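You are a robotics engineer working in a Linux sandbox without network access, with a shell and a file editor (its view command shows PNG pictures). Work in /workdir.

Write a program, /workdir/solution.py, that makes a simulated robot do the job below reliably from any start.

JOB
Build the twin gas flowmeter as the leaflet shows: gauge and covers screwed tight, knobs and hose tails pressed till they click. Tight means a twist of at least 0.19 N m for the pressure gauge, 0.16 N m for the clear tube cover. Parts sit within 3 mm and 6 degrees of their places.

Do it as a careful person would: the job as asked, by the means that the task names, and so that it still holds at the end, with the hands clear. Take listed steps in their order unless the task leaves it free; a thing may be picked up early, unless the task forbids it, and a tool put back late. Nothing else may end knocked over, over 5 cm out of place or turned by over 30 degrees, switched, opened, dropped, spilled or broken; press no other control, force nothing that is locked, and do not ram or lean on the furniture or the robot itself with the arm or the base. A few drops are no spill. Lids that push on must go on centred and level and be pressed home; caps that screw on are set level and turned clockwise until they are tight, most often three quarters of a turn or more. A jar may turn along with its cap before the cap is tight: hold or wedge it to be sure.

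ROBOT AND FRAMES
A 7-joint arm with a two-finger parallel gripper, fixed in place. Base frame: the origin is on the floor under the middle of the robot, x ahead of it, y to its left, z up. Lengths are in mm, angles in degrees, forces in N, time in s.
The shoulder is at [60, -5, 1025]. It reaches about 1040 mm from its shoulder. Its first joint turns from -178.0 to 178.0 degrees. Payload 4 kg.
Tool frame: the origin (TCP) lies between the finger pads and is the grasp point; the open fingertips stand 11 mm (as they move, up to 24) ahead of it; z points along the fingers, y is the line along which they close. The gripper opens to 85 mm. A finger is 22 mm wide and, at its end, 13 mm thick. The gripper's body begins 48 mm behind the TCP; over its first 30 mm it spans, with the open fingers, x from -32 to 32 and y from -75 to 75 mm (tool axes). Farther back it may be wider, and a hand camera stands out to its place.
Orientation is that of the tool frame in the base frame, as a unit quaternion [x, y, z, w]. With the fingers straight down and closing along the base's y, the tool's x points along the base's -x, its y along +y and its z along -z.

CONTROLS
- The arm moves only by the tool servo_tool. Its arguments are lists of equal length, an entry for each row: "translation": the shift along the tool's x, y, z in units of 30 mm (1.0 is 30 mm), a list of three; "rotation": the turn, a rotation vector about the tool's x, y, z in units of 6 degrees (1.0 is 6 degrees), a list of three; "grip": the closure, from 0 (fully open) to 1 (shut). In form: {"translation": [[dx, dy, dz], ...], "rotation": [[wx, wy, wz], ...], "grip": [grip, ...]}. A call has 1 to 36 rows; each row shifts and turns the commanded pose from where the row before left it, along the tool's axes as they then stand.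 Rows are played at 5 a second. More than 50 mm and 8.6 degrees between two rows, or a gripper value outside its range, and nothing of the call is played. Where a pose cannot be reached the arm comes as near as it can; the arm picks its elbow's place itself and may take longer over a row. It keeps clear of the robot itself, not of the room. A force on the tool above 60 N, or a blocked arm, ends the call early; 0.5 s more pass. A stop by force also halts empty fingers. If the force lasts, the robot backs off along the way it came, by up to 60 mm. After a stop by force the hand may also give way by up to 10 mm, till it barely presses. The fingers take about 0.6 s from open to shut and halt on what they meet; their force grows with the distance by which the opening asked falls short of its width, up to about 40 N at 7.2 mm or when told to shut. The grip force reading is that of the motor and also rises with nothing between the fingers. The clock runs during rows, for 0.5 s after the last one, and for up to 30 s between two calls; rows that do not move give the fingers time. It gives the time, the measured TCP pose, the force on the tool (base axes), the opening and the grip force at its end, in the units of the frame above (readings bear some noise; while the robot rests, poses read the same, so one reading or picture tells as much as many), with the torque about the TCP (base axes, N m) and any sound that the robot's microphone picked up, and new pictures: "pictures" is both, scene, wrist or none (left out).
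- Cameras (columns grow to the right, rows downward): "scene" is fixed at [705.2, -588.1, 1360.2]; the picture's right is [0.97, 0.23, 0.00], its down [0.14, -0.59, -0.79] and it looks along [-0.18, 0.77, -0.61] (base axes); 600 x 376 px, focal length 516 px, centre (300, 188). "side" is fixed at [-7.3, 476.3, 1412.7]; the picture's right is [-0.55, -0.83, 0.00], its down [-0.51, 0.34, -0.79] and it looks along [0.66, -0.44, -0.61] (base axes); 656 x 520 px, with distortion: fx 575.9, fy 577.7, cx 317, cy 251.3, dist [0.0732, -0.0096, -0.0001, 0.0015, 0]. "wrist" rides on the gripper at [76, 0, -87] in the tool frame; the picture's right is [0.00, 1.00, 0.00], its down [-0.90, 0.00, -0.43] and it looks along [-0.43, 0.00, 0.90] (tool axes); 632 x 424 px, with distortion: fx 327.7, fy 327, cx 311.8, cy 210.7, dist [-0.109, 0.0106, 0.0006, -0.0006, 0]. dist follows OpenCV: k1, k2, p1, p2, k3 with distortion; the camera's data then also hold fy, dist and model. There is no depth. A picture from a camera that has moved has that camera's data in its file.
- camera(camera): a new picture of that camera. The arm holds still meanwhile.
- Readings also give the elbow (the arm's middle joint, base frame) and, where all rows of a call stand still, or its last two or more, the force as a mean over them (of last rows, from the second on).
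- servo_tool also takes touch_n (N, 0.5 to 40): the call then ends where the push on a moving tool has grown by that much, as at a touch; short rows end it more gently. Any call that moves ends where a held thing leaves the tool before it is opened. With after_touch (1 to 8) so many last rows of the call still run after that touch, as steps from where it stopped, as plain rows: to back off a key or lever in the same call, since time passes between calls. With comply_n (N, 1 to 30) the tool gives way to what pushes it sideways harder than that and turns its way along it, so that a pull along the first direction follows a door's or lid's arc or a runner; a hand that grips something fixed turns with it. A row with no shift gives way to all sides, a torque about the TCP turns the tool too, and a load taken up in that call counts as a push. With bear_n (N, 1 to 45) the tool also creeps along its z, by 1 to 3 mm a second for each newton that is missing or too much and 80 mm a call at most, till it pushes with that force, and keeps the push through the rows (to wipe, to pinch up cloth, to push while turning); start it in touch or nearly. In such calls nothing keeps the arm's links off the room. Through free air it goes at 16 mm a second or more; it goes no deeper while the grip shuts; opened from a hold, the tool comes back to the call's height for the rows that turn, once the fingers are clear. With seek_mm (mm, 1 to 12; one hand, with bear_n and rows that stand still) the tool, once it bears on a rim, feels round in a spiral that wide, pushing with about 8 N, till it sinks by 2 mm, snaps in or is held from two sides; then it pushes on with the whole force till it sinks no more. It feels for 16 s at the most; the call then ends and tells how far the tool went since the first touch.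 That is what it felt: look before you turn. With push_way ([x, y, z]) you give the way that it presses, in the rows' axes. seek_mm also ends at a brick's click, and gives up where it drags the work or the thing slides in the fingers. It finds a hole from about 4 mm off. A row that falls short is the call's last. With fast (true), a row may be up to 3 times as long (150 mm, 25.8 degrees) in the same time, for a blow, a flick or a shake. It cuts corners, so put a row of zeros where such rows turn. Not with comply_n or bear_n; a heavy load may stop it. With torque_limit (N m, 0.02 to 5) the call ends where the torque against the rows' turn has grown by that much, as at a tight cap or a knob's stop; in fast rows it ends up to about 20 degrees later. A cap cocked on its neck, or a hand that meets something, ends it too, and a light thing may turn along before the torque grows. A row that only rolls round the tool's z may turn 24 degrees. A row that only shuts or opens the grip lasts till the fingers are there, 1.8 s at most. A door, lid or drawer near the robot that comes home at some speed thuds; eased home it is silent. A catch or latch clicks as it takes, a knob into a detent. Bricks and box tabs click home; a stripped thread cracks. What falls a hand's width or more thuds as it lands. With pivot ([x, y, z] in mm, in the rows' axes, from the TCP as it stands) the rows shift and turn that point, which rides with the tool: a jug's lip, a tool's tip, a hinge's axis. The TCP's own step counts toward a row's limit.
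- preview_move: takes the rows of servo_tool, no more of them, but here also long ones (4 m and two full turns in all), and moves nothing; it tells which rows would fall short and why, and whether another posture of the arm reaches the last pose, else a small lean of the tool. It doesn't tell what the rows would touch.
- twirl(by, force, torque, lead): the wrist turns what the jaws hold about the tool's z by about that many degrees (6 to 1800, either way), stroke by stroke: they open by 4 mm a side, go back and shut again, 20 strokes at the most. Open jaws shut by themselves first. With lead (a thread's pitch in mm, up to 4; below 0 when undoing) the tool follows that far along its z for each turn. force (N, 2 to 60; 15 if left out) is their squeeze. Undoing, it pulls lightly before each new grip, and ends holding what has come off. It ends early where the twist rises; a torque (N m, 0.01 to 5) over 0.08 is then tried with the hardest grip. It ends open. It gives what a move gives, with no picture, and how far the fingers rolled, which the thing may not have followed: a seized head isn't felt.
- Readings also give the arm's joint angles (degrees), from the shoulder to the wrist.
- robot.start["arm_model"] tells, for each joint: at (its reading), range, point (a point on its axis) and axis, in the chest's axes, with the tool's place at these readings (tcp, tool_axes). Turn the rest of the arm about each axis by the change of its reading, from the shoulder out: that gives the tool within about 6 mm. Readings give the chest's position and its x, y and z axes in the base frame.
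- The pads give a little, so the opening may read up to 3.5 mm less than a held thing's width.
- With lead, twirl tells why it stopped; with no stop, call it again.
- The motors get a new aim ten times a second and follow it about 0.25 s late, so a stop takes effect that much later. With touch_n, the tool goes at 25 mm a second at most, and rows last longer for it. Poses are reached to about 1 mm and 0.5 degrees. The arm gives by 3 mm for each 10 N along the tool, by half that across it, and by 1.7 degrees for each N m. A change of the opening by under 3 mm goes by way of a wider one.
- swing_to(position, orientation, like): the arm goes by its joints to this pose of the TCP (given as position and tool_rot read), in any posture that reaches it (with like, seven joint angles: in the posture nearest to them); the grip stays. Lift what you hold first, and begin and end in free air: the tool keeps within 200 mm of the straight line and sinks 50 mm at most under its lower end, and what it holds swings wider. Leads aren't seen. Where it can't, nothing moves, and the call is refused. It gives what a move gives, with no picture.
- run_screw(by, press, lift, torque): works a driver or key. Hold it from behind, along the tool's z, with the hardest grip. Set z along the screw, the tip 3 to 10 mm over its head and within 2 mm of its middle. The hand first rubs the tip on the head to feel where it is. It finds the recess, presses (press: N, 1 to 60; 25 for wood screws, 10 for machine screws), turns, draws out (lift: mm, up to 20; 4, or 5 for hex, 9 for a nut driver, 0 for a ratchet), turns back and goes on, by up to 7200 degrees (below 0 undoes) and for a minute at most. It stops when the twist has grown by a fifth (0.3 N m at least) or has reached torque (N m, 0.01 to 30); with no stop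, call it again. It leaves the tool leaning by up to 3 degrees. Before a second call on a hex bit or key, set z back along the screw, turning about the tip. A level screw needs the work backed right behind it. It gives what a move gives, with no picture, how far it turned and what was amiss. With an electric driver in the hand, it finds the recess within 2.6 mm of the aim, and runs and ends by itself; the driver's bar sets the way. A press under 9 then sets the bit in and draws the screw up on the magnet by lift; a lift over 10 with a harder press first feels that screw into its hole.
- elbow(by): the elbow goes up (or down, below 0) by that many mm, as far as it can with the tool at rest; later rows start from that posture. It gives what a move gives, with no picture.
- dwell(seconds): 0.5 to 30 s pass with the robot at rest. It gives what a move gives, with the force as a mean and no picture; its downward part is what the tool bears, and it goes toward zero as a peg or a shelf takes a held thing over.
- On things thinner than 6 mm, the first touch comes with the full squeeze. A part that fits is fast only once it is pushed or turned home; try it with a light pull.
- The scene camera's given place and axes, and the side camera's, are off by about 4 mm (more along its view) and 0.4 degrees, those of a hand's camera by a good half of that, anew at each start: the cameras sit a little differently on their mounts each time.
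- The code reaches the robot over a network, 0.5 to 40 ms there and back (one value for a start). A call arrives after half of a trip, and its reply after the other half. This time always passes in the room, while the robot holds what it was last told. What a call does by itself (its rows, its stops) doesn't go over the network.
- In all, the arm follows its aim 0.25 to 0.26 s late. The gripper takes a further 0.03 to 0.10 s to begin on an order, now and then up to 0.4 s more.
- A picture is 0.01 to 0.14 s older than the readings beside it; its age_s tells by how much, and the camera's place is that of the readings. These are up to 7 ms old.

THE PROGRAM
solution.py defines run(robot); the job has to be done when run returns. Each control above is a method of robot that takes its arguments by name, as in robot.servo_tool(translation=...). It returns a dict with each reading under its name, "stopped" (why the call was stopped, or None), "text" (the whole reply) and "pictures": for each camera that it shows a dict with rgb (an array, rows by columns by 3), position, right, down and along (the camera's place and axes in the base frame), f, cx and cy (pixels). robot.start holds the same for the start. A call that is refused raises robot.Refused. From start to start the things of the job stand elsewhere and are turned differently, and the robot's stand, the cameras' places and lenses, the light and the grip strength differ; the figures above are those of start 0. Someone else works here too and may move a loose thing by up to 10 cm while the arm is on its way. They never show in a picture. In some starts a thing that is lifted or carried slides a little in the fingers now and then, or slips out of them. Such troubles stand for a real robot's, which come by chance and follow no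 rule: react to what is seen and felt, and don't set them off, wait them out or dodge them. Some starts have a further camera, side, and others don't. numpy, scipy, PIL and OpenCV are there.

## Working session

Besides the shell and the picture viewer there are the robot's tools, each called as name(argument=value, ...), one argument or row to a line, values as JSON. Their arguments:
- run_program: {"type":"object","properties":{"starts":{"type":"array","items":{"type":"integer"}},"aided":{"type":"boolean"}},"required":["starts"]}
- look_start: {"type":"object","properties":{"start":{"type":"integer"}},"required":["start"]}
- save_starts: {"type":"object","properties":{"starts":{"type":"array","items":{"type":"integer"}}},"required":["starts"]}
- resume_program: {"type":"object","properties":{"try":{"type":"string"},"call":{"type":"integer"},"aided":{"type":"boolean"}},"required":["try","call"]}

Start 0 reads:
t: 0.0
position: [450.5, -92.6, 1076.1]
tool_rot: [0.0, 1.0, 0.0, 0.0]
contact_force: [0.8, 0.0, -0.5]
ft_torque: [0.0, -0.01, 0.0]
finger_gap: 85.0
gripper_force: 0.0
joint angles: [0.7, 12.4, 18.2, 87.2, -3.9, 81.0, -162.3]
elbow: [152.0, -3.8, 1433.5]
chest position: [-0.1, -0.0, 1024.9]
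chest axes: [[1.0, 0.0002, 0.0], [-0.0002, 1.0, 0.0], [0.0, 0.0, 1.0]]
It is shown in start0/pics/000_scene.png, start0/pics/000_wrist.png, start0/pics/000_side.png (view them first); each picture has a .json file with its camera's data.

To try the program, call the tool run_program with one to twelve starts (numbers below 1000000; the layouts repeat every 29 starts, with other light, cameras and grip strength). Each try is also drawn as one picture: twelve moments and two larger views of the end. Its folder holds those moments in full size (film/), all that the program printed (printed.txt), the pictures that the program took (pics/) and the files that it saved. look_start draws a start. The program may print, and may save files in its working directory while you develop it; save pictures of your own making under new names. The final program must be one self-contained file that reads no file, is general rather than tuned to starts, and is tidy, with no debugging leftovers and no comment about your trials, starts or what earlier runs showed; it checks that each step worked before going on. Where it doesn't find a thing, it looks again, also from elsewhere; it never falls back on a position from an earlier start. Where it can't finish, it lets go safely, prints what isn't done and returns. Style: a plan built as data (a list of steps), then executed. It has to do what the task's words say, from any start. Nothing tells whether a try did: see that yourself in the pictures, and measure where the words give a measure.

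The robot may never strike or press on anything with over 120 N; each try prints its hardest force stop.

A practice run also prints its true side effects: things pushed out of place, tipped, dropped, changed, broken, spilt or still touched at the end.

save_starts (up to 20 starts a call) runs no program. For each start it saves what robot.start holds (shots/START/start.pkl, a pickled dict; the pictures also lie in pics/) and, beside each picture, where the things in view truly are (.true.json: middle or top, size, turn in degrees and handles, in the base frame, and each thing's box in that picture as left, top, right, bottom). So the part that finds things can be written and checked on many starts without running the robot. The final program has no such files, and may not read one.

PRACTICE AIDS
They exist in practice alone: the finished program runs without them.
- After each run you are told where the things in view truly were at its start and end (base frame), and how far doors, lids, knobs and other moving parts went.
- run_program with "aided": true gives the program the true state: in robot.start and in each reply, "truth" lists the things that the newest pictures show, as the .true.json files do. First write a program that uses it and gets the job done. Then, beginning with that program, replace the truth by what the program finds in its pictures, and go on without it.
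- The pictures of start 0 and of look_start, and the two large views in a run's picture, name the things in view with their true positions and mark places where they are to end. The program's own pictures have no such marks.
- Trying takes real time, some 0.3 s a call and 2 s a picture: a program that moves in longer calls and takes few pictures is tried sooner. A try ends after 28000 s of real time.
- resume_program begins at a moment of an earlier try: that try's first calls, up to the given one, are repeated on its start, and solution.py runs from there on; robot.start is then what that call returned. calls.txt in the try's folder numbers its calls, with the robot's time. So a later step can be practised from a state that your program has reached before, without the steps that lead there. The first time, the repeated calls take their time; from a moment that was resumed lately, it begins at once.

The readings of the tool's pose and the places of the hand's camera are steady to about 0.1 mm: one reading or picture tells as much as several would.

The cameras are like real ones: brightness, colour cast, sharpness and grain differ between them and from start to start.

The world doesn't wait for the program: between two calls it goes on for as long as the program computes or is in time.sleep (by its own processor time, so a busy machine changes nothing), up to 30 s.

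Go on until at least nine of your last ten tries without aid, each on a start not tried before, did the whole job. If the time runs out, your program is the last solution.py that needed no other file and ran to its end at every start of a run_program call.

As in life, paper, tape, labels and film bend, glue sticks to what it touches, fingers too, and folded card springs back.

```bash
cd /workdir; ls -laR . | head -60; cat start0/pics/*.json; nproc; free -g; python3 -V
```

```text
.:
total 16
drwxr-xr-x  4 agent agent 4096 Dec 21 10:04 .
drwxr-xr-x 22 root  root  4096 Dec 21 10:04 ..
drwxr-xr-x  2 agent agent 4096 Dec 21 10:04 pics
drwxr-xr-x  3 agent agent 4096 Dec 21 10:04 start0

./pics:
total 8
drwxr-xr-x 2 agent agent 4096 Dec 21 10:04 .
drwxr-xr-x 4 agent agent 4096 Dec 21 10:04 ..

./start0:
total 12
drwxr-xr-x 3 agent agent 4096 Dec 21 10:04 .
drwxr-xr-x 4 agent agent 4096 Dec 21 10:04 ..
drwxr-xr-x 2 agent agent 4096 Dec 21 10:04 pics

./start0/pics:
total 1164
drwxr-xr-x 2 agent agent   4096 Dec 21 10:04 .
drwxr-xr-x 3 agent agent   4096 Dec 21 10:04 ..
-rw-r--r-- 1 agent agent    194 Jan  1  1970 000_scene.json
-rw-r--r-- 1 agent agent 333465 Jan  1  1970 000_scene.png
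-rw-r--r-- 1 agent agent    274 Jan  1  1970 000_side.json
-rw-r--r-- 1 agent agent 479659 Jan  1  1970 000_side.png
-rw-r--r-- 1 agent agent    272 Jan  1  1970 000_wrist.json
-rw-r--r-- 1 agent agent 351267 Jan  1  1970 000_wrist.png
{"position": [705.2, -588.1, 1360.2], "right": [0.9732, 0.23, 0.0], "down": [0.1404, -0.5942, -0.7919], "along": [-0.1821, 0.7707, -0.6106], "f": 516.5, "cx": 300.0, "cy": 188.0, "age_s": 0.035}{"position": [-7.3, 476.3, 1412.7], "right": [-0.5538, -0.8327, 0.0], "down": [-0.5073, 0.3373, -0.793], "along": [0.6603, -0.4391, -0.6092], "f": 575.9, "cx": 317.0, "cy": 251.3, "fy": 577.7, "dist": [0.0732, -0.0096, -0.0001, 0.0015, 0], "model": "radial", "age_s": 0.039}{"position": [373.7, -91.8, 1162.7], "right": [-0.0004, 1.0, 0.0012], "down": [0.9022, -0.0002, 0.4312], "along": [0.4312, 0.0012, -0.9022], "f": 327.7, "cx": 311.8, "cy": 210.7, "fy": 327.0, "dist": [-0.109, 0.0106, 0.0006, -0.0006, 0], "model": "radial", "age_s": 0.036}2
               total        used        free      shared  buff/cache   available
Mem:               3           0           3           0           0           3
Swap:              0           0           0
Python 3.13.15
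```

View /workdir/start0/pics/000_scene.png

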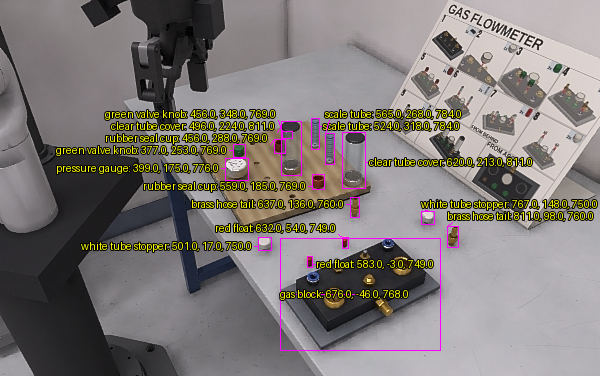

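View /workdir/start0/pics/000_wrist.png

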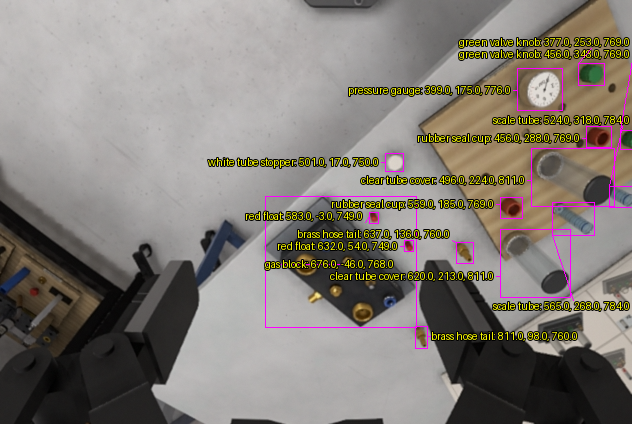

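View /workdir/start0/pics/000_side.png

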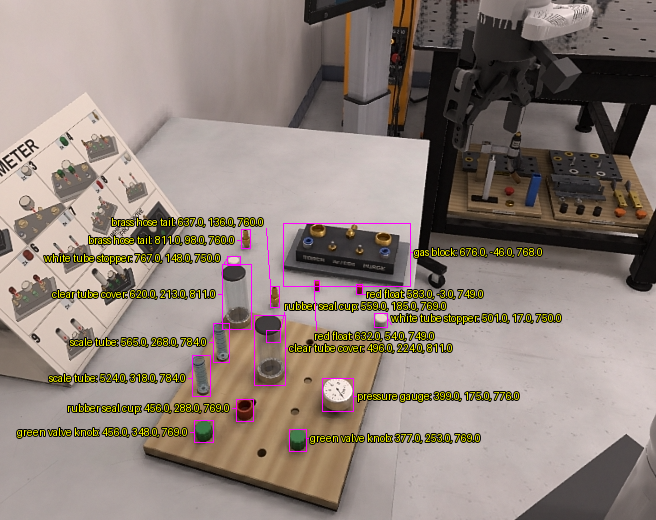

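save_starts(
  starts=[0,1,2,3,4,5,6,7,8,9,10,11,12,13,14,15,16,17,18,19],
)

```text
shots/0: start.pkl, pics/000_scene.true.json, pics/000_wrist.true.json, pics/000_side.true.json
shots/1: start.pkl, pics/000_scene.true.json, pics/000_wrist.true.json, pics/000_side.true.json
shots/2: start.pkl, pics/000_scene.true.json, pics/000_wrist.true.json, pics/000_side.true.json
shots/3: start.pkl, pics/000_scene.true.json, pics/000_wrist.true.json, pics/000_side.true.json
shots/4: start.pkl, pics/000_scene.true.json, pics/000_wrist.true.json, pics/000_side.true.json
shots/5: start.pkl, pics/000_scene.true.json, pics/000_wrist.true.json, pics/000_side.true.json
shots/6: start.pkl, pics/000_scene.true.json, pics/000_wrist.true.json, pics/000_side.true.json
shots/7: start.pkl, pics/000_scene.true.json, pics/000_wrist.true.json, pics/000_side.true.json
shots/8: start.pkl, pics/000_scene.true.json, pics/000_wrist.true.json, pics/000_side.true.json
shots/9: start.pkl, pics/000_scene.true.json, pics/000_wrist.true.json, pics/000_side.true.json
shots/10: start.pkl, pics/000_scene.true.json, pics/000_wrist.true.json, pics/000_side.true.json
shots/11: start.pkl, pics/000_scene.true.json, pics/000_wrist.true.json, pics/000_side.true.json
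shots/12: start.pkl, pics/000_scene.true.json, pics/000_wrist.true.json, pics/000_side.true.json
shots/13: start.pkl, pics/000_scene.true.json, pics/000_wrist.true.json, pics/000_side.true.json
shots/14: start.pkl, pics/000_scene.true.json, pics/000_wrist.true.json, pics/000_side.true.json
shots/15: start.pkl, pics/000_scene.true.json, pics/000_wrist.true.json, pics/000_side.true.json
shots/16: start.pkl, pics/000_scene.true.json, pics/000_wrist.true.json, pics/000_side.true.json
shots/17: start.pkl, pics/000_scene.true.json, pics/000_wrist.true.json, pics/000_side.true.json
shots/18: start.pkl, pics/000_scene.true.json, pics/000_wrist.true.json, pics/000_side.true.json
shots/19: start.pkl, pics/000_scene.true.json, pics/000_wrist.true.json, pics/000_side.true.json
```

look_start(
  start=1,
)

```text
t: 0.0
position: [437.0, 25.3, 1071.5]
tool_rot: [0.0, 1.0, 0.0, 0.0]
contact_force: [-0.3, -0.1, -0.3]
ft_torque: [0.0, 0.02, -0.02]
finger_gap: 85.0
gripper_force: 0.0
joint angles: [125.7, -37.4, 81.7, 93.0, 37.1, 92.6, 135.9]
elbow: [210.4, -197.8, 1362.4]
chest position: [-0.1, 0.1, 1024.6]
chest axes: [[1.0, 0.0002, 0.0], [-0.0002, 1.0, 0.0], [0.0, 0.0, 1.0]]
pictures: runs/002_start1/pics/000_scene.png, runs/002_start1/pics/000_wrist.png, runs/002_start1/pics/000_side.png
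```

```bash
cd /workdir; ls -R shots/0 runs; cat shots/0/pics/000_scene.true.json; echo; python3 -c "
import pickle
s=pickle.load(open('shots/0/start.pkl','rb'))
for k,v in s.items():
    if k=='pictures':
        for c,p in v.items(): print(c,{a:(b if a!='rgb' else b.shape) for a,b in p.items()})
    else: print(k,v)
"; pip list 2>/dev/null
```

```text
runs:
002_start1

runs/002_start1:
pics

runs/002_start1/pics:
000_scene.json
000_scene.png
000_side.json
000_side.png
000_wrist.json
000_wrist.png

shots/0:
pics
start.pkl

shots/0/pics:
000_scene.json
000_scene.png
000_scene.true.json
000_side.json
000_side.png
000_side.true.json
000_wrist.json
000_wrist.png
000_wrist.true.json
{"time_s": 0.0, "things": [{"name": "gas block", "centre": [676.0, -46.0, 768.0], "size": [220.0, 129.0, 56.0], "yaw": -136.0, "tilt": 0, "foot_top_z": [740.0, 796.0], "box": [280, 238, 440, 350]}, {"name": "rubber seal cup", "centre": [559.0, 185.0, 769.0], "size": [23.0, 23.0, 19.0], "yaw": -60.0, "tilt": 0, "foot_top_z": [760.0, 779.0], "box": [312, 174, 324, 189]}, {"name": "scale tube", "centre": [524.0, 318.0, 784.0], "size": [16.0, 16.0, 80.0], "yaw": -51.0, "tilt": 0, "foot_top_z": [744.0, 824.0], "box": [311, 118, 319, 149]}, {"name": "red float", "centre": [583.0, -3.0, 749.0], "size": [10.0, 10.0, 18.0], "yaw": -136.0, "tilt": 0, "foot_top_z": [740.0, 758.0], "box": [307, 256, 312, 267]}, {"name": "white tube stopper", "centre": [501.0, 17.0, 750.0], "size": [21.0, 21.0, 20.0], "yaw": 44.0, "tilt": 0, "foot_top_z": [740.0, 760.0], "box": [258, 237, 271, 250]}, {"name": "rubber seal cup", "centre": [456.0, 288.0, 769.0], "size": [23.0, 23.0, 19.0], "yaw": 7.0, "tilt": 0, "foot_top_z": [760.0, 779.0], "box": [274, 139, 285, 153]}, {"name": "scale tube", "centre": [565.0, 268.0, 784.0],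 "size": [16.0, 16.0, 80.0], "yaw": -51.0, "tilt": 0, "foot_top_z": [744.0, 824.0], "box": [325, 133, 334, 164]}, {"name": "red float", "centre": [632.0, 54.0, 749.0], "size": [10.0, 10.0, 18.0], "yaw": 154.0, "tilt": 0, "foot_top_z": [740.0, 758.0], "box": [342, 237, 348, 248]}, {"name": "white tube stopper", "centre": [767.0, 148.0, 750.0], "size": [21.0, 21.0, 20.0], "yaw": 28.0, "tilt": 0, "foot_top_z": [740.0, 760.0], "box": [421, 211, 434, 224]}, {"name": "pressure gauge", "centre": [399.0, 175.0, 776.0], "size": [42.0, 42.0, 32.0], "yaw": -51.0, "tilt": 0, "foot_top_z": [760.0, 792.0], "box": [225, 158, 248, 180]}, {"name": "clear tube cover", "centre": [496.0, 224.0, 811.0], "size": [39.0, 39.0, 103.0], "yaw": -4.0, "tilt": 0, "foot_top_z": [760.0, 863.0], "box": [281, 121, 301, 175]}, {"name": "green valve knob", "centre": [456.0, 348.0, 769.0], "size": [22.0, 22.0, 18.0], "yaw": 176.0, "tilt": 0, "foot_top_z": [760.0, 778.0], "box": [282, 131, 292, 138]}, {"name": "brass hose tail", "centre": [637.0, 136.0, 760.0], "size": [15.0, 17.0, 41.0], "yaw": 123.0, "tilt": 0, "foot_top_z": [740.0, 781.0], "box": [350, 197, 359, 217]}, {"name": "clear tube cover", "centre": [620.0, 213.0, 811.0], "size": [39.0, 39.0, 103.0], "yaw": -9.0, "tilt": 0, "foot_top_z": [760.0, 863.0], "box": [342, 132, 365, 188]}, {"name": "green valve knob", "centre": [377.0, 253.0, 769.0], "size": [22.0, 22.0, 18.0], "yaw": 146.0, "tilt": 0, "foot_top_z": [760.0, 778.0], "box": [233, 144, 245, 157]}, {"name": "brass hose tail", "centre": [811.0, 98.0, 760.0], "size": [15.0, 17.0, 41.0], "yaw": -95.0, "tilt": 0, "foot_top_z": [740.0, 781.0], "box": [447, 226, 458, 247]}]}
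stopped None
text t: 0.0
position: [450.5, -92.6, 1076.1]
tool_rot: [0.0, 1.0, 0.0, 0.0]
contact_force: [0.8, 0.0, -0.5]
ft_torque: [0.0, -0.01, 0.0]
finger_gap: 85.0
gripper_force: 0.0
joint angles: [0.7, 12.4, 18.2, 87.2, -3.9, 81.0, -162.3]
elbow: [152.0, -3.8, 1433.5]
chest position: [-0.1, -0.0, 1024.9]
chest axes: [[1.0, 0.0002, 0.0], [-0.0002, 1.0, 0.0], [0.0, 0.0, 1.0]]
t 0.0
position [450.5, -92.6, 1076.1]
tool_rot [0.0, 1.0, 0.0, 0.0]
contact_force [0.8, 0.0, -0.5]
ft_torque [0.0, -0.01, 0.0]
finger_gap 85.0
gripper_force 0.0
joint angles [0.7, 12.4, 18.2, 87.2, -3.9, 81.0, -162.3]
elbow [152.0, -3.8, 1433.5]
chest position [-0.1, -0.0, 1024.9]
chest axes [[1.0, 0.0002, 0.0], [-0.0002, 1.0, 0.0], [0.0, 0.0, 1.0]]
scene {'position': array([ 705.2, -588.1, 1360.2]), 'right': array([0.9732, 0.23  , 0.    ]), 'down': array([ 0.1404, -0.5942, -0.7919]), 'along': array([-0.1821,  0.7707, -0.6106]), 'f': 516.5, 'cx': 300.0, 'cy': 188.0, 'age_s': 0.035, 'rgb': (376, 600, 3)}
wrist {'position': array([ 373.7,  -91.8, 1162.7]), 'right': array([-4.0e-04,  1.0e+00,  1.2e-03]), 'down': array([ 9.022e-01, -2.000e-04,  4.312e-01]), 'along': array([ 0.4312,  0.0012, -0.9022]), 'f': 327.7, 'cx': 311.8, 'cy': 210.7, 'fy': 327.0, 'dist': array([-0.109 ,  0.0106,  0.0006, -0.0006,  0.    ]), 'model': 'radial', 'age_s': 0.036, 'rgb': (424, 632, 3)}
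side {'position': array([  -7.3,  476.3, 1412.7]), 'right': array([-0.5538, -0.8327,  0.    ]), 'down': array([-0.5073,  0.3373, -0.793 ]), 'along': array([ 0.6603, -0.4391, -0.6092]), 'f': 575.9, 'cx': 317.0, 'cy': 251.3, 'fy': 577.7, 'dist': array([ 0.0732, -0.0096, -0.0001,  0.0015,  0.    ]), 'model': 'radial', 'age_s': 0.039, 'rgb': (520, 656, 3)}
arm_model {'at': [0.72, 12.45, 18.24, 87.21, -3.92, 80.97, -162.26], 'range': [[-175.0, 175.0], [-126.0, 126.0], [-175.0, 175.0], [2.0, 145.0], [-175.0, 175.0], [-117.0, 117.0], [-175.0, 175.0]], 'point': [[60.0, 0.0, -128.4], [60.1, -5.4, 0.0], [105.5, -11.2, 205.4], [152.7, -4.5, 410.4], [350.6, -61.1, 377.3], [450.3, -92.8, 360.7], [450.4, -92.7, 193.2]], 'axis': [[0.0, 0.0, 1.0], [-0.0126, 0.9999, 0.0], [-0.2155, -0.0027, -0.9765], [0.2937, 0.9535, -0.0675], [-0.9407, 0.3008, 0.157], [0.3046, 0.9525, 0.0], [0.0001, -0.0001, 1.0]], 'slides': [False, False, False, False, False, False, False], 'tcp': [450.4, -92.7, 51.2], 'tool_axes': [[-1.0, -0.0002, 0.0001], [-0.0002, 1.0, 0.0001], [-0.0001, 0.0001, -1.0]]}
```

save_starts(
  starts=[20,21,22,23,24,25,26,27,28],
)

```text
shots/20: start.pkl, pics/000_scene.true.json, pics/000_wrist.true.json, pics/000_side.true.json
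shots/21: start.pkl, pics/000_scene.true.json, pics/000_wrist.true.json, pics/000_side.true.json
shots/22: start.pkl, pics/000_scene.true.json, pics/000_wrist.true.json, pics/000_side.true.json
shots/23: start.pkl, pics/000_scene.true.json, pics/000_wrist.true.json, pics/000_side.true.json
shots/24: start.pkl, pics/000_scene.true.json, pics/000_wrist.true.json, pics/000_side.true.json
shots/25: start.pkl, pics/000_scene.true.json, pics/000_wrist.true.json, pics/000_side.true.json
shots/26: start.pkl, pics/000_scene.true.json, pics/000_wrist.true.json, pics/000_side.true.json
shots/27: start.pkl, pics/000_scene.true.json, pics/000_wrist.true.json, pics/000_side.true.json
shots/28: start.pkl, pics/000_scene.true.json, pics/000_wrist.true.json, pics/000_side.true.json
```

```bash
cd /workdir; mkdir -p dev v; python3 -c "
import numpy, scipy, cv2, PIL; print(numpy.__version__, scipy.__version__, cv2.__version__, PIL.__version__)
for m in ['torch','sklearn','matplotlib','numba','skimage']:
    try:
        __import__(m); print(m,'ok')
    except Exception as e: print(m,'no')
"; which gcc g++ cc
python3 -c "
import cv2,pickle,json,numpy as np
im=cv2.imread('shots/0/pics/000_scene.png')
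cv2.imwrite('v/a.png',cv2.resize(im[0:376,180:600],None,fx=3,fy=3,interpolation=cv2.INTER_CUBIC))
im=cv2.imread('shots/0/pics/000_side.png')
cv2.imwrite('v/b.png',cv2.resize(im[90:520,0:440],None,fx=3,fy=3,interpolation=cv2.INTER_CUBIC))
for s in range(29):
    st=pickle.load(open(f'shots/{s}/start.pkl','rb'))
    T={}
    for c in st['pictures']:
        t=json.load(open(f'shots/{s}/pics/000_{c}.true.json'))
        for th in t['things']: T[(th['name'],tuple(th['centre']))]=th
    b=[t for t in T.values() if t['name']=='gas block']
    print(s,list(st['pictures']),st['position'],len(T),b[0]['centre'],b[0]['yaw'],b[0]['size'],b[0]['foot_top_z'],st['pictures']['scene']['position'],st['pictures']['scene']['rgb'].shape, st['pictures']['wrist']['rgb'].shape,st['pictures']['wrist']['f'],st['chest position'])
"
```

```text
2.3.5 1.16.1 4.12.0 12.3.0
torch no
sklearn no
matplotlib no
numba no
skimage no
0 ['scene', 'wrist', 'side'] [450.5, -92.6, 1076.1] 16 [676.0, -46.0, 768.0] -136.0 [220.0, 129.0, 56.0] [740.0, 796.0] [ 705.2 -588.1 1360.2] (376, 600, 3) (424, 632, 3) 327.7 [-0.1, -0.0, 1024.9]
1 ['scene', 'wrist', 'side'] [437.0, 25.3, 1071.5] 16 [815.0, 25.0, 768.0] -149.0 [220.0, 129.0, 56.0] [740.0, 796.0] [ 734.9 -491.6 1510. ] (376, 600, 3) (424, 632, 3) 327.7 [-0.1, 0.1, 1024.6]
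2 ['scene', 'wrist', 'side'] [497.1, -108.0, 1006.1] 16 [595.0, 153.0, 768.0] -131.0 [220.0, 129.0, 56.0] [740.0, 796.0] [ -39.5  471.9 1582.5] (376, 600, 3) (424, 632, 3) 327.7 [0.0, -0.0, 1024.8]
3 ['scene', 'wrist', 'side'] [450.4, 92.5, 1093.9] 16 [745.0, 166.0, 768.0] -41.0 [220.0, 129.0, 56.0] [740.0, 796.0] [ 937.8 -266.7 1479.1] (376, 600, 3) (424, 632, 3) 327.7 [0.1, -0.2, 1024.8]
4 ['scene', 'wrist', 'side'] [512.3, -181.3, 1036.2] 16 [656.0, 30.0, 768.0] -30.0 [220.0, 129.0, 56.0] [740.0, 796.0] [ -77.9  377.7 1561.1] (376, 600, 3) (424, 632, 3) 327.7 [0.1, 0.1, 1024.8]
5 ['scene', 'wrist', 'side'] [438.8, -138.1, 1078.3] 16 [708.0, 44.0, 768.0] 3.0 [220.0, 129.0, 56.0] [740.0, 796.0] [ 890.4 -550.1 1400.3] (376, 600, 3) (424, 632, 3) 327.7 [-0.2, -0.0, 1024.7]
6 ['scene', 'wrist', 'side'] [401.7, 288.7, 1074.6] 16 [718.0, 37.0, 768.0] -176.0 [220.0, 129.0, 56.0] [740.0, 796.0] [ 529.2 -464.4 1577.9] (376, 600, 3) (424, 632, 3) 327.7 [-0.0, 0.1, 1024.8]
7 ['scene', 'wrist', 'side'] [452.4, 82.1, 1043.0] 16 [827.0, 148.0, 768.0] 16.0 [220.0, 129.0, 56.0] [740.0, 796.0] [ 556.6 -545.9 1403.3] (376, 600, 3) (424, 632, 3) 327.7 [0.0, 0.1, 1024.8]
8 ['scene', 'wrist', 'side'] [420.3, 186.9, 1057.0] 16 [650.0, 44.0, 768.0] -122.0 [220.0, 129.0, 56.0] [740.0, 796.0] [ 481.1 -540.7 1385.2] (376, 600, 3) (424, 632, 3) 327.7 [-0.0, -0.0, 1024.7]
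9 ['scene', 'wrist', 'side'] [459.5, -26.3, 1085.5] 16 [808.0, 169.0, 768.0] -116.0 [220.0, 129.0, 56.0] [740.0, 796.0] [-145.3  532.5 1873.3] (376, 600, 3) (424, 632, 3) 327.7 [-0.0, 0.2, 1024.8]
10 ['scene', 'wrist', 'side'] [430.5, 161.7, 1076.4] 16 [742.0, 99.0, 768.0] -132.0 [220.0, 129.0, 56.0] [740.0, 796.0] [ 758.  -368.1 1577.2] (376, 600, 3) (424, 632, 3) 327.7 [-0.1, -0.1, 1024.7]
11 ['scene', 'wrist', 'side'] [441.2, 317.3, 1066.1] 16 [660.0, 61.0, 768.0] 9.0 [220.0, 129.0, 56.0] [740.0, 796.0] [ 665.7 -324.5 1651.7] (376, 600, 3) (424, 632, 3) 327.7 [0.1, 0.2, 1024.8]
12 ['scene', 'wrist', 'side'] [428.0, 167.7, 1095.5] 16 [736.0, -71.0, 768.0] -68.0 [220.0, 129.0, 56.0] [740.0, 796.0] [ 643.1 -626.6 1473.9] (376, 600, 3) (424, 632, 3) 327.7 [-0.2, -0.0, 1024.8]
13 ['scene', 'wrist', 'side'] [411.0, 203.6, 1101.2] 16 [782.0, 125.0, 768.0] -40.0 [220.0, 129.0, 56.0] [740.0, 796.0] [ 790.9 -466.7 1351.5] (376, 600, 3) (424, 632, 3) 327.7 [-0.1, -0.0, 1024.8]
14 ['scene', 'wrist', 'side'] [352.6, 294.7, 1075.4] 16 [701.0, 30.0, 768.0] 57.0 [220.0, 129.0, 56.0] [740.0, 796.0] [ 612.4 -486.4 1463.1] (376, 600, 3) (424, 632, 3) 327.7 [-0.1, 0.2, 1024.7]
15 ['scene', 'wrist', 'side'] [448.3, -20.2, 1072.5] 16 [698.0, 126.0, 768.0] 113.0 [220.0, 129.0, 56.0] [740.0, 796.0] [ 960.1 -438.3 1824.5] (376, 600, 3) (424, 632, 3) 327.7 [-0.2, -0.0, 1024.6]
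16 ['scene', 'wrist', 'side'] [505.3, -23.9, 1041.3] 16 [828.0, -27.0, 768.0] 118.0 [220.0, 129.0, 56.0] [740.0, 796.0] [-116.4  414.8 1392.5] (376, 600, 3) (424, 632, 3) 327.7 [-0.1, 0.1, 1024.8]
17 ['scene', 'wrist', 'side'] [407.5, 100.3, 1101.4] 16 [719.0, 77.0, 768.0] -178.0 [220.0, 129.0, 56.0] [740.0, 796.0] [ 871.2 -525.8 1375.5] (376, 600, 3) (424, 632, 3) 327.7 [-0.0, -0.1, 1024.8]
18 ['scene', 'wrist', 'side'] [541.3, 46.7, 1000.7] 16 [746.0, 115.0, 768.0] 8.0 [220.0, 129.0, 56.0] [740.0, 796.0] [ 101.5  556.3 1526.2] (376, 600, 3) (424, 632, 3) 327.7 [0.4, -0.1, 1024.7]
19 ['scene', 'wrist', 'side'] [442.8, 294.7, 1064.9] 16 [730.0, 42.0, 768.0] -119.0 [220.0, 129.0, 56.0] [740.0, 796.0] [ 664.6 -389.5 1580.1] (376, 600, 3) (424, 632, 3) 327.7 [0.1, -0.2, 1024.9]
20 ['scene', 'wrist', 'side'] [490.9, -25.8, 1035.7] 16 [670.0, 121.0, 768.0] -176.0 [220.0, 129.0, 56.0] [740.0, 796.0] [-138.5  363.4 1553.7] (376, 600, 3) (424, 632, 3) 327.7 [0.1, 0.0, 1024.7]
21 ['scene', 'wrist', 'side'] [434.2, -150.7, 1057.5] 16 [714.0, -4.0, 768.0] 156.0 [220.0, 129.0, 56.0] [740.0, 796.0] [-116.3  501.5 1382.1] (376, 600, 3) (424, 632, 3) 327.7 [0.1, -0.0, 1024.7]
22 ['scene', 'wrist', 'side'] [309.1, 340.5, 1072.8] 16 [709.0, -30.0, 768.0] -5.0 [220.0, 129.0, 56.0] [740.0, 796.0] [ 848.9 -648.2 1168.9] (376, 600, 3) (424, 632, 3) 327.7 [-0.0, 0.0, 1024.7]
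23 ['scene', 'wrist', 'side'] [359.4, 307.2, 1066.5] 16 [676.0, 153.0, 768.0] -45.0 [220.0, 129.0, 56.0] [740.0, 796.0] [ 527.6 -281.2 1600.7] (376, 600, 3) (424, 632, 3) 327.7 [-0.1, -0.1, 1024.7]
24 ['scene', 'wrist', 'side'] [445.1, 114.0, 1074.3] 16 [765.0, 41.0, 768.0] -6.0 [220.0, 129.0, 56.0] [740.0, 796.0] [  74.4  460.1 1544.9] (376, 600, 3) (424, 632, 3) 327.7 [-0.0, 0.1, 1024.8]
25 ['scene', 'wrist', 'side'] [511.0, -185.7, 1025.0] 16 [892.0, 50.0, 768.0] 170.0 [220.0, 129.0, 56.0] [740.0, 796.0] [ -17.2  485.5 1357.8] (376, 600, 3) (424, 632, 3) 327.7 [-0.0, -0.0, 1025.0]
26 ['scene', 'wrist', 'side'] [328.3, 304.9, 1013.1] 16 [693.0, 41.0, 768.0] 76.0 [220.0, 129.0, 56.0] [740.0, 796.0] [ 709.5 -327.8 1567.3] (376, 600, 3) (424, 632, 3) 327.7 [-0.0, -0.2, 1024.7]
27 ['scene', 'wrist', 'side'] [344.3, 304.9, 1011.4] 16 [738.0, 115.0, 768.0] -46.0 [220.0, 129.0, 56.0] [740.0, 796.0] [ 846.2 -775.7 1514.8] (376, 600, 3) (424, 632, 3) 327.7 [0.0, 0.1, 1024.8]
28 ['scene', 'wrist', 'side'] [477.1, 129.4, 1051.3] 16 [641.0, 44.0, 768.0] 156.0 [220.0, 129.0, 56.0] [740.0, 796.0] [-235.   346.8 1453.7] (376, 600, 3) (424, 632, 3) 327.7 [0.2, 0.1, 1024.9]which: no gcc in (/usr/local/sbin:/usr/local/bin:/usr/sbin:/usr/bin:/sbin:/bin)
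which: no g++ in (/usr/local/sbin:/usr/local/bin:/usr/sbin:/usr/bin:/sbin:/bin)
which: no cc in (/usr/local/sbin:/usr/local/bin:/usr/sbin:/usr/bin:/sbin:/bin)
```

View /workdir/v/a.png

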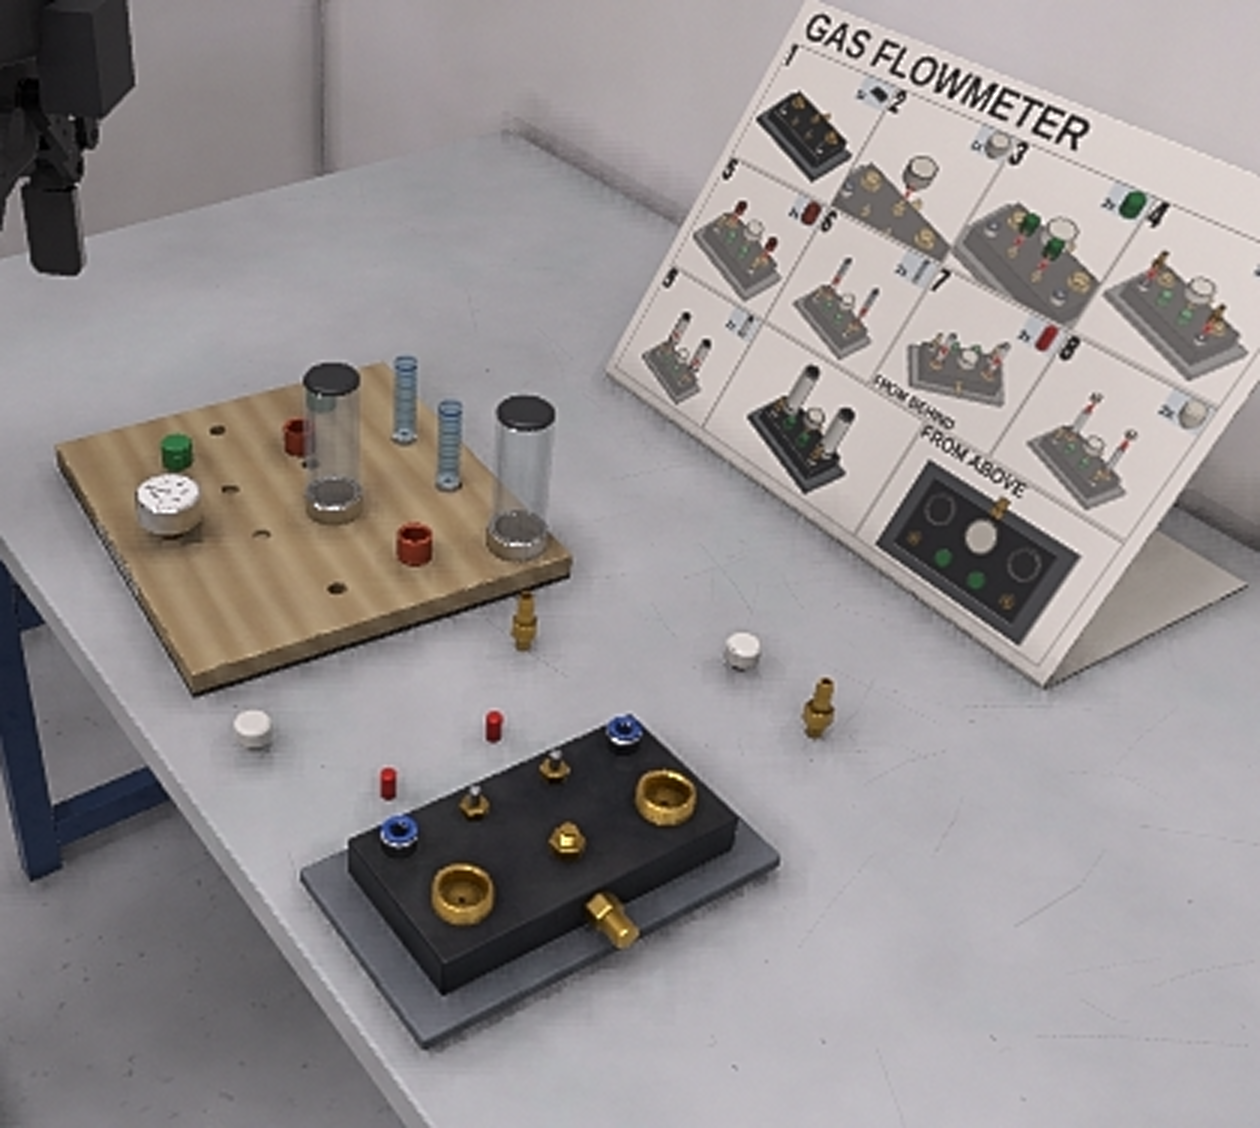

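View /workdir/v/b.png

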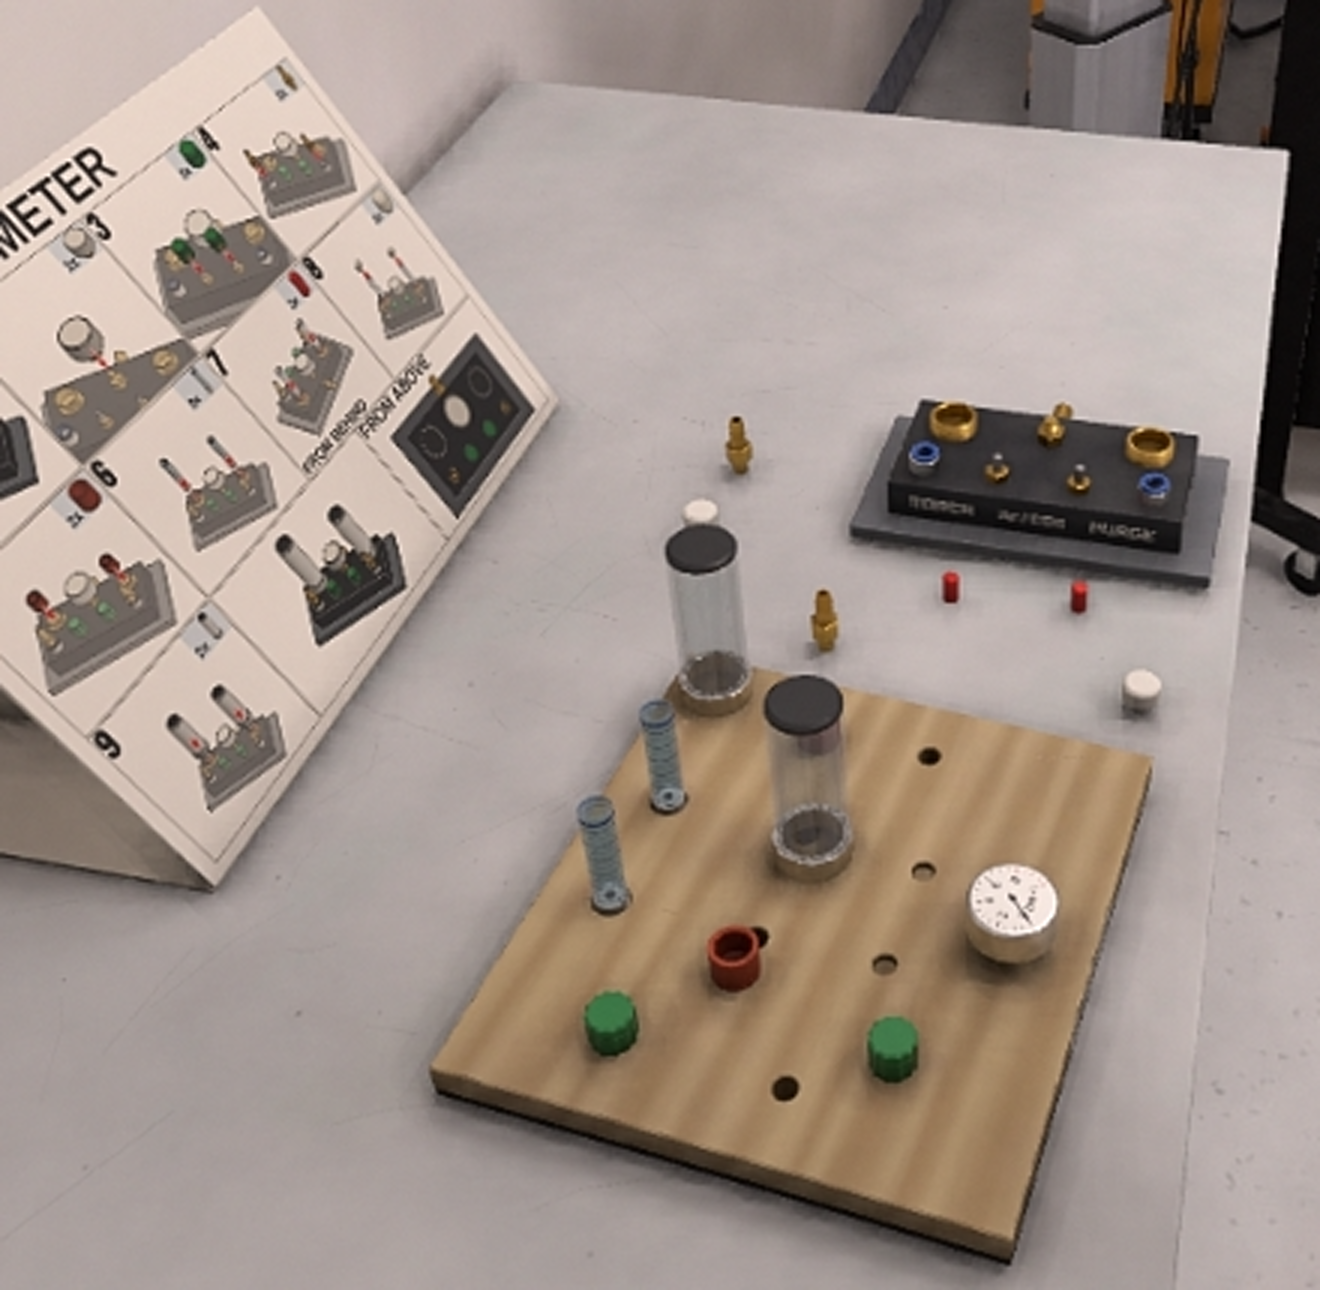

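```bash
cd /workdir; python3 -c "
import cv2,numpy as np
for k,(a,b) in enumerate([(0,9),(9,18),(18,27)]):
    ims=[cv2.imread(f'shots/{s}/pics/000_scene.png') for s in range(a,b)]
    for i,im in enumerate(ims): cv2.putText(im,str(a+i),(5,25),0,0.9,(0,255,255),2)
    cv2.imwrite(f'v/m{k}.png',np.vstack([np.hstack(ims[i:i+3]) for i in (0,3,6)]))
ims=[cv2.imread(f'shots/{s}/pics/000_wrist.png') for s in range(1,10)]
cv2.imwrite(f'v/m3.png',np.vstack([np.hstack(ims[i:i+3]) for i in (0,3,6)]))
"
```

```text
(no output)
```

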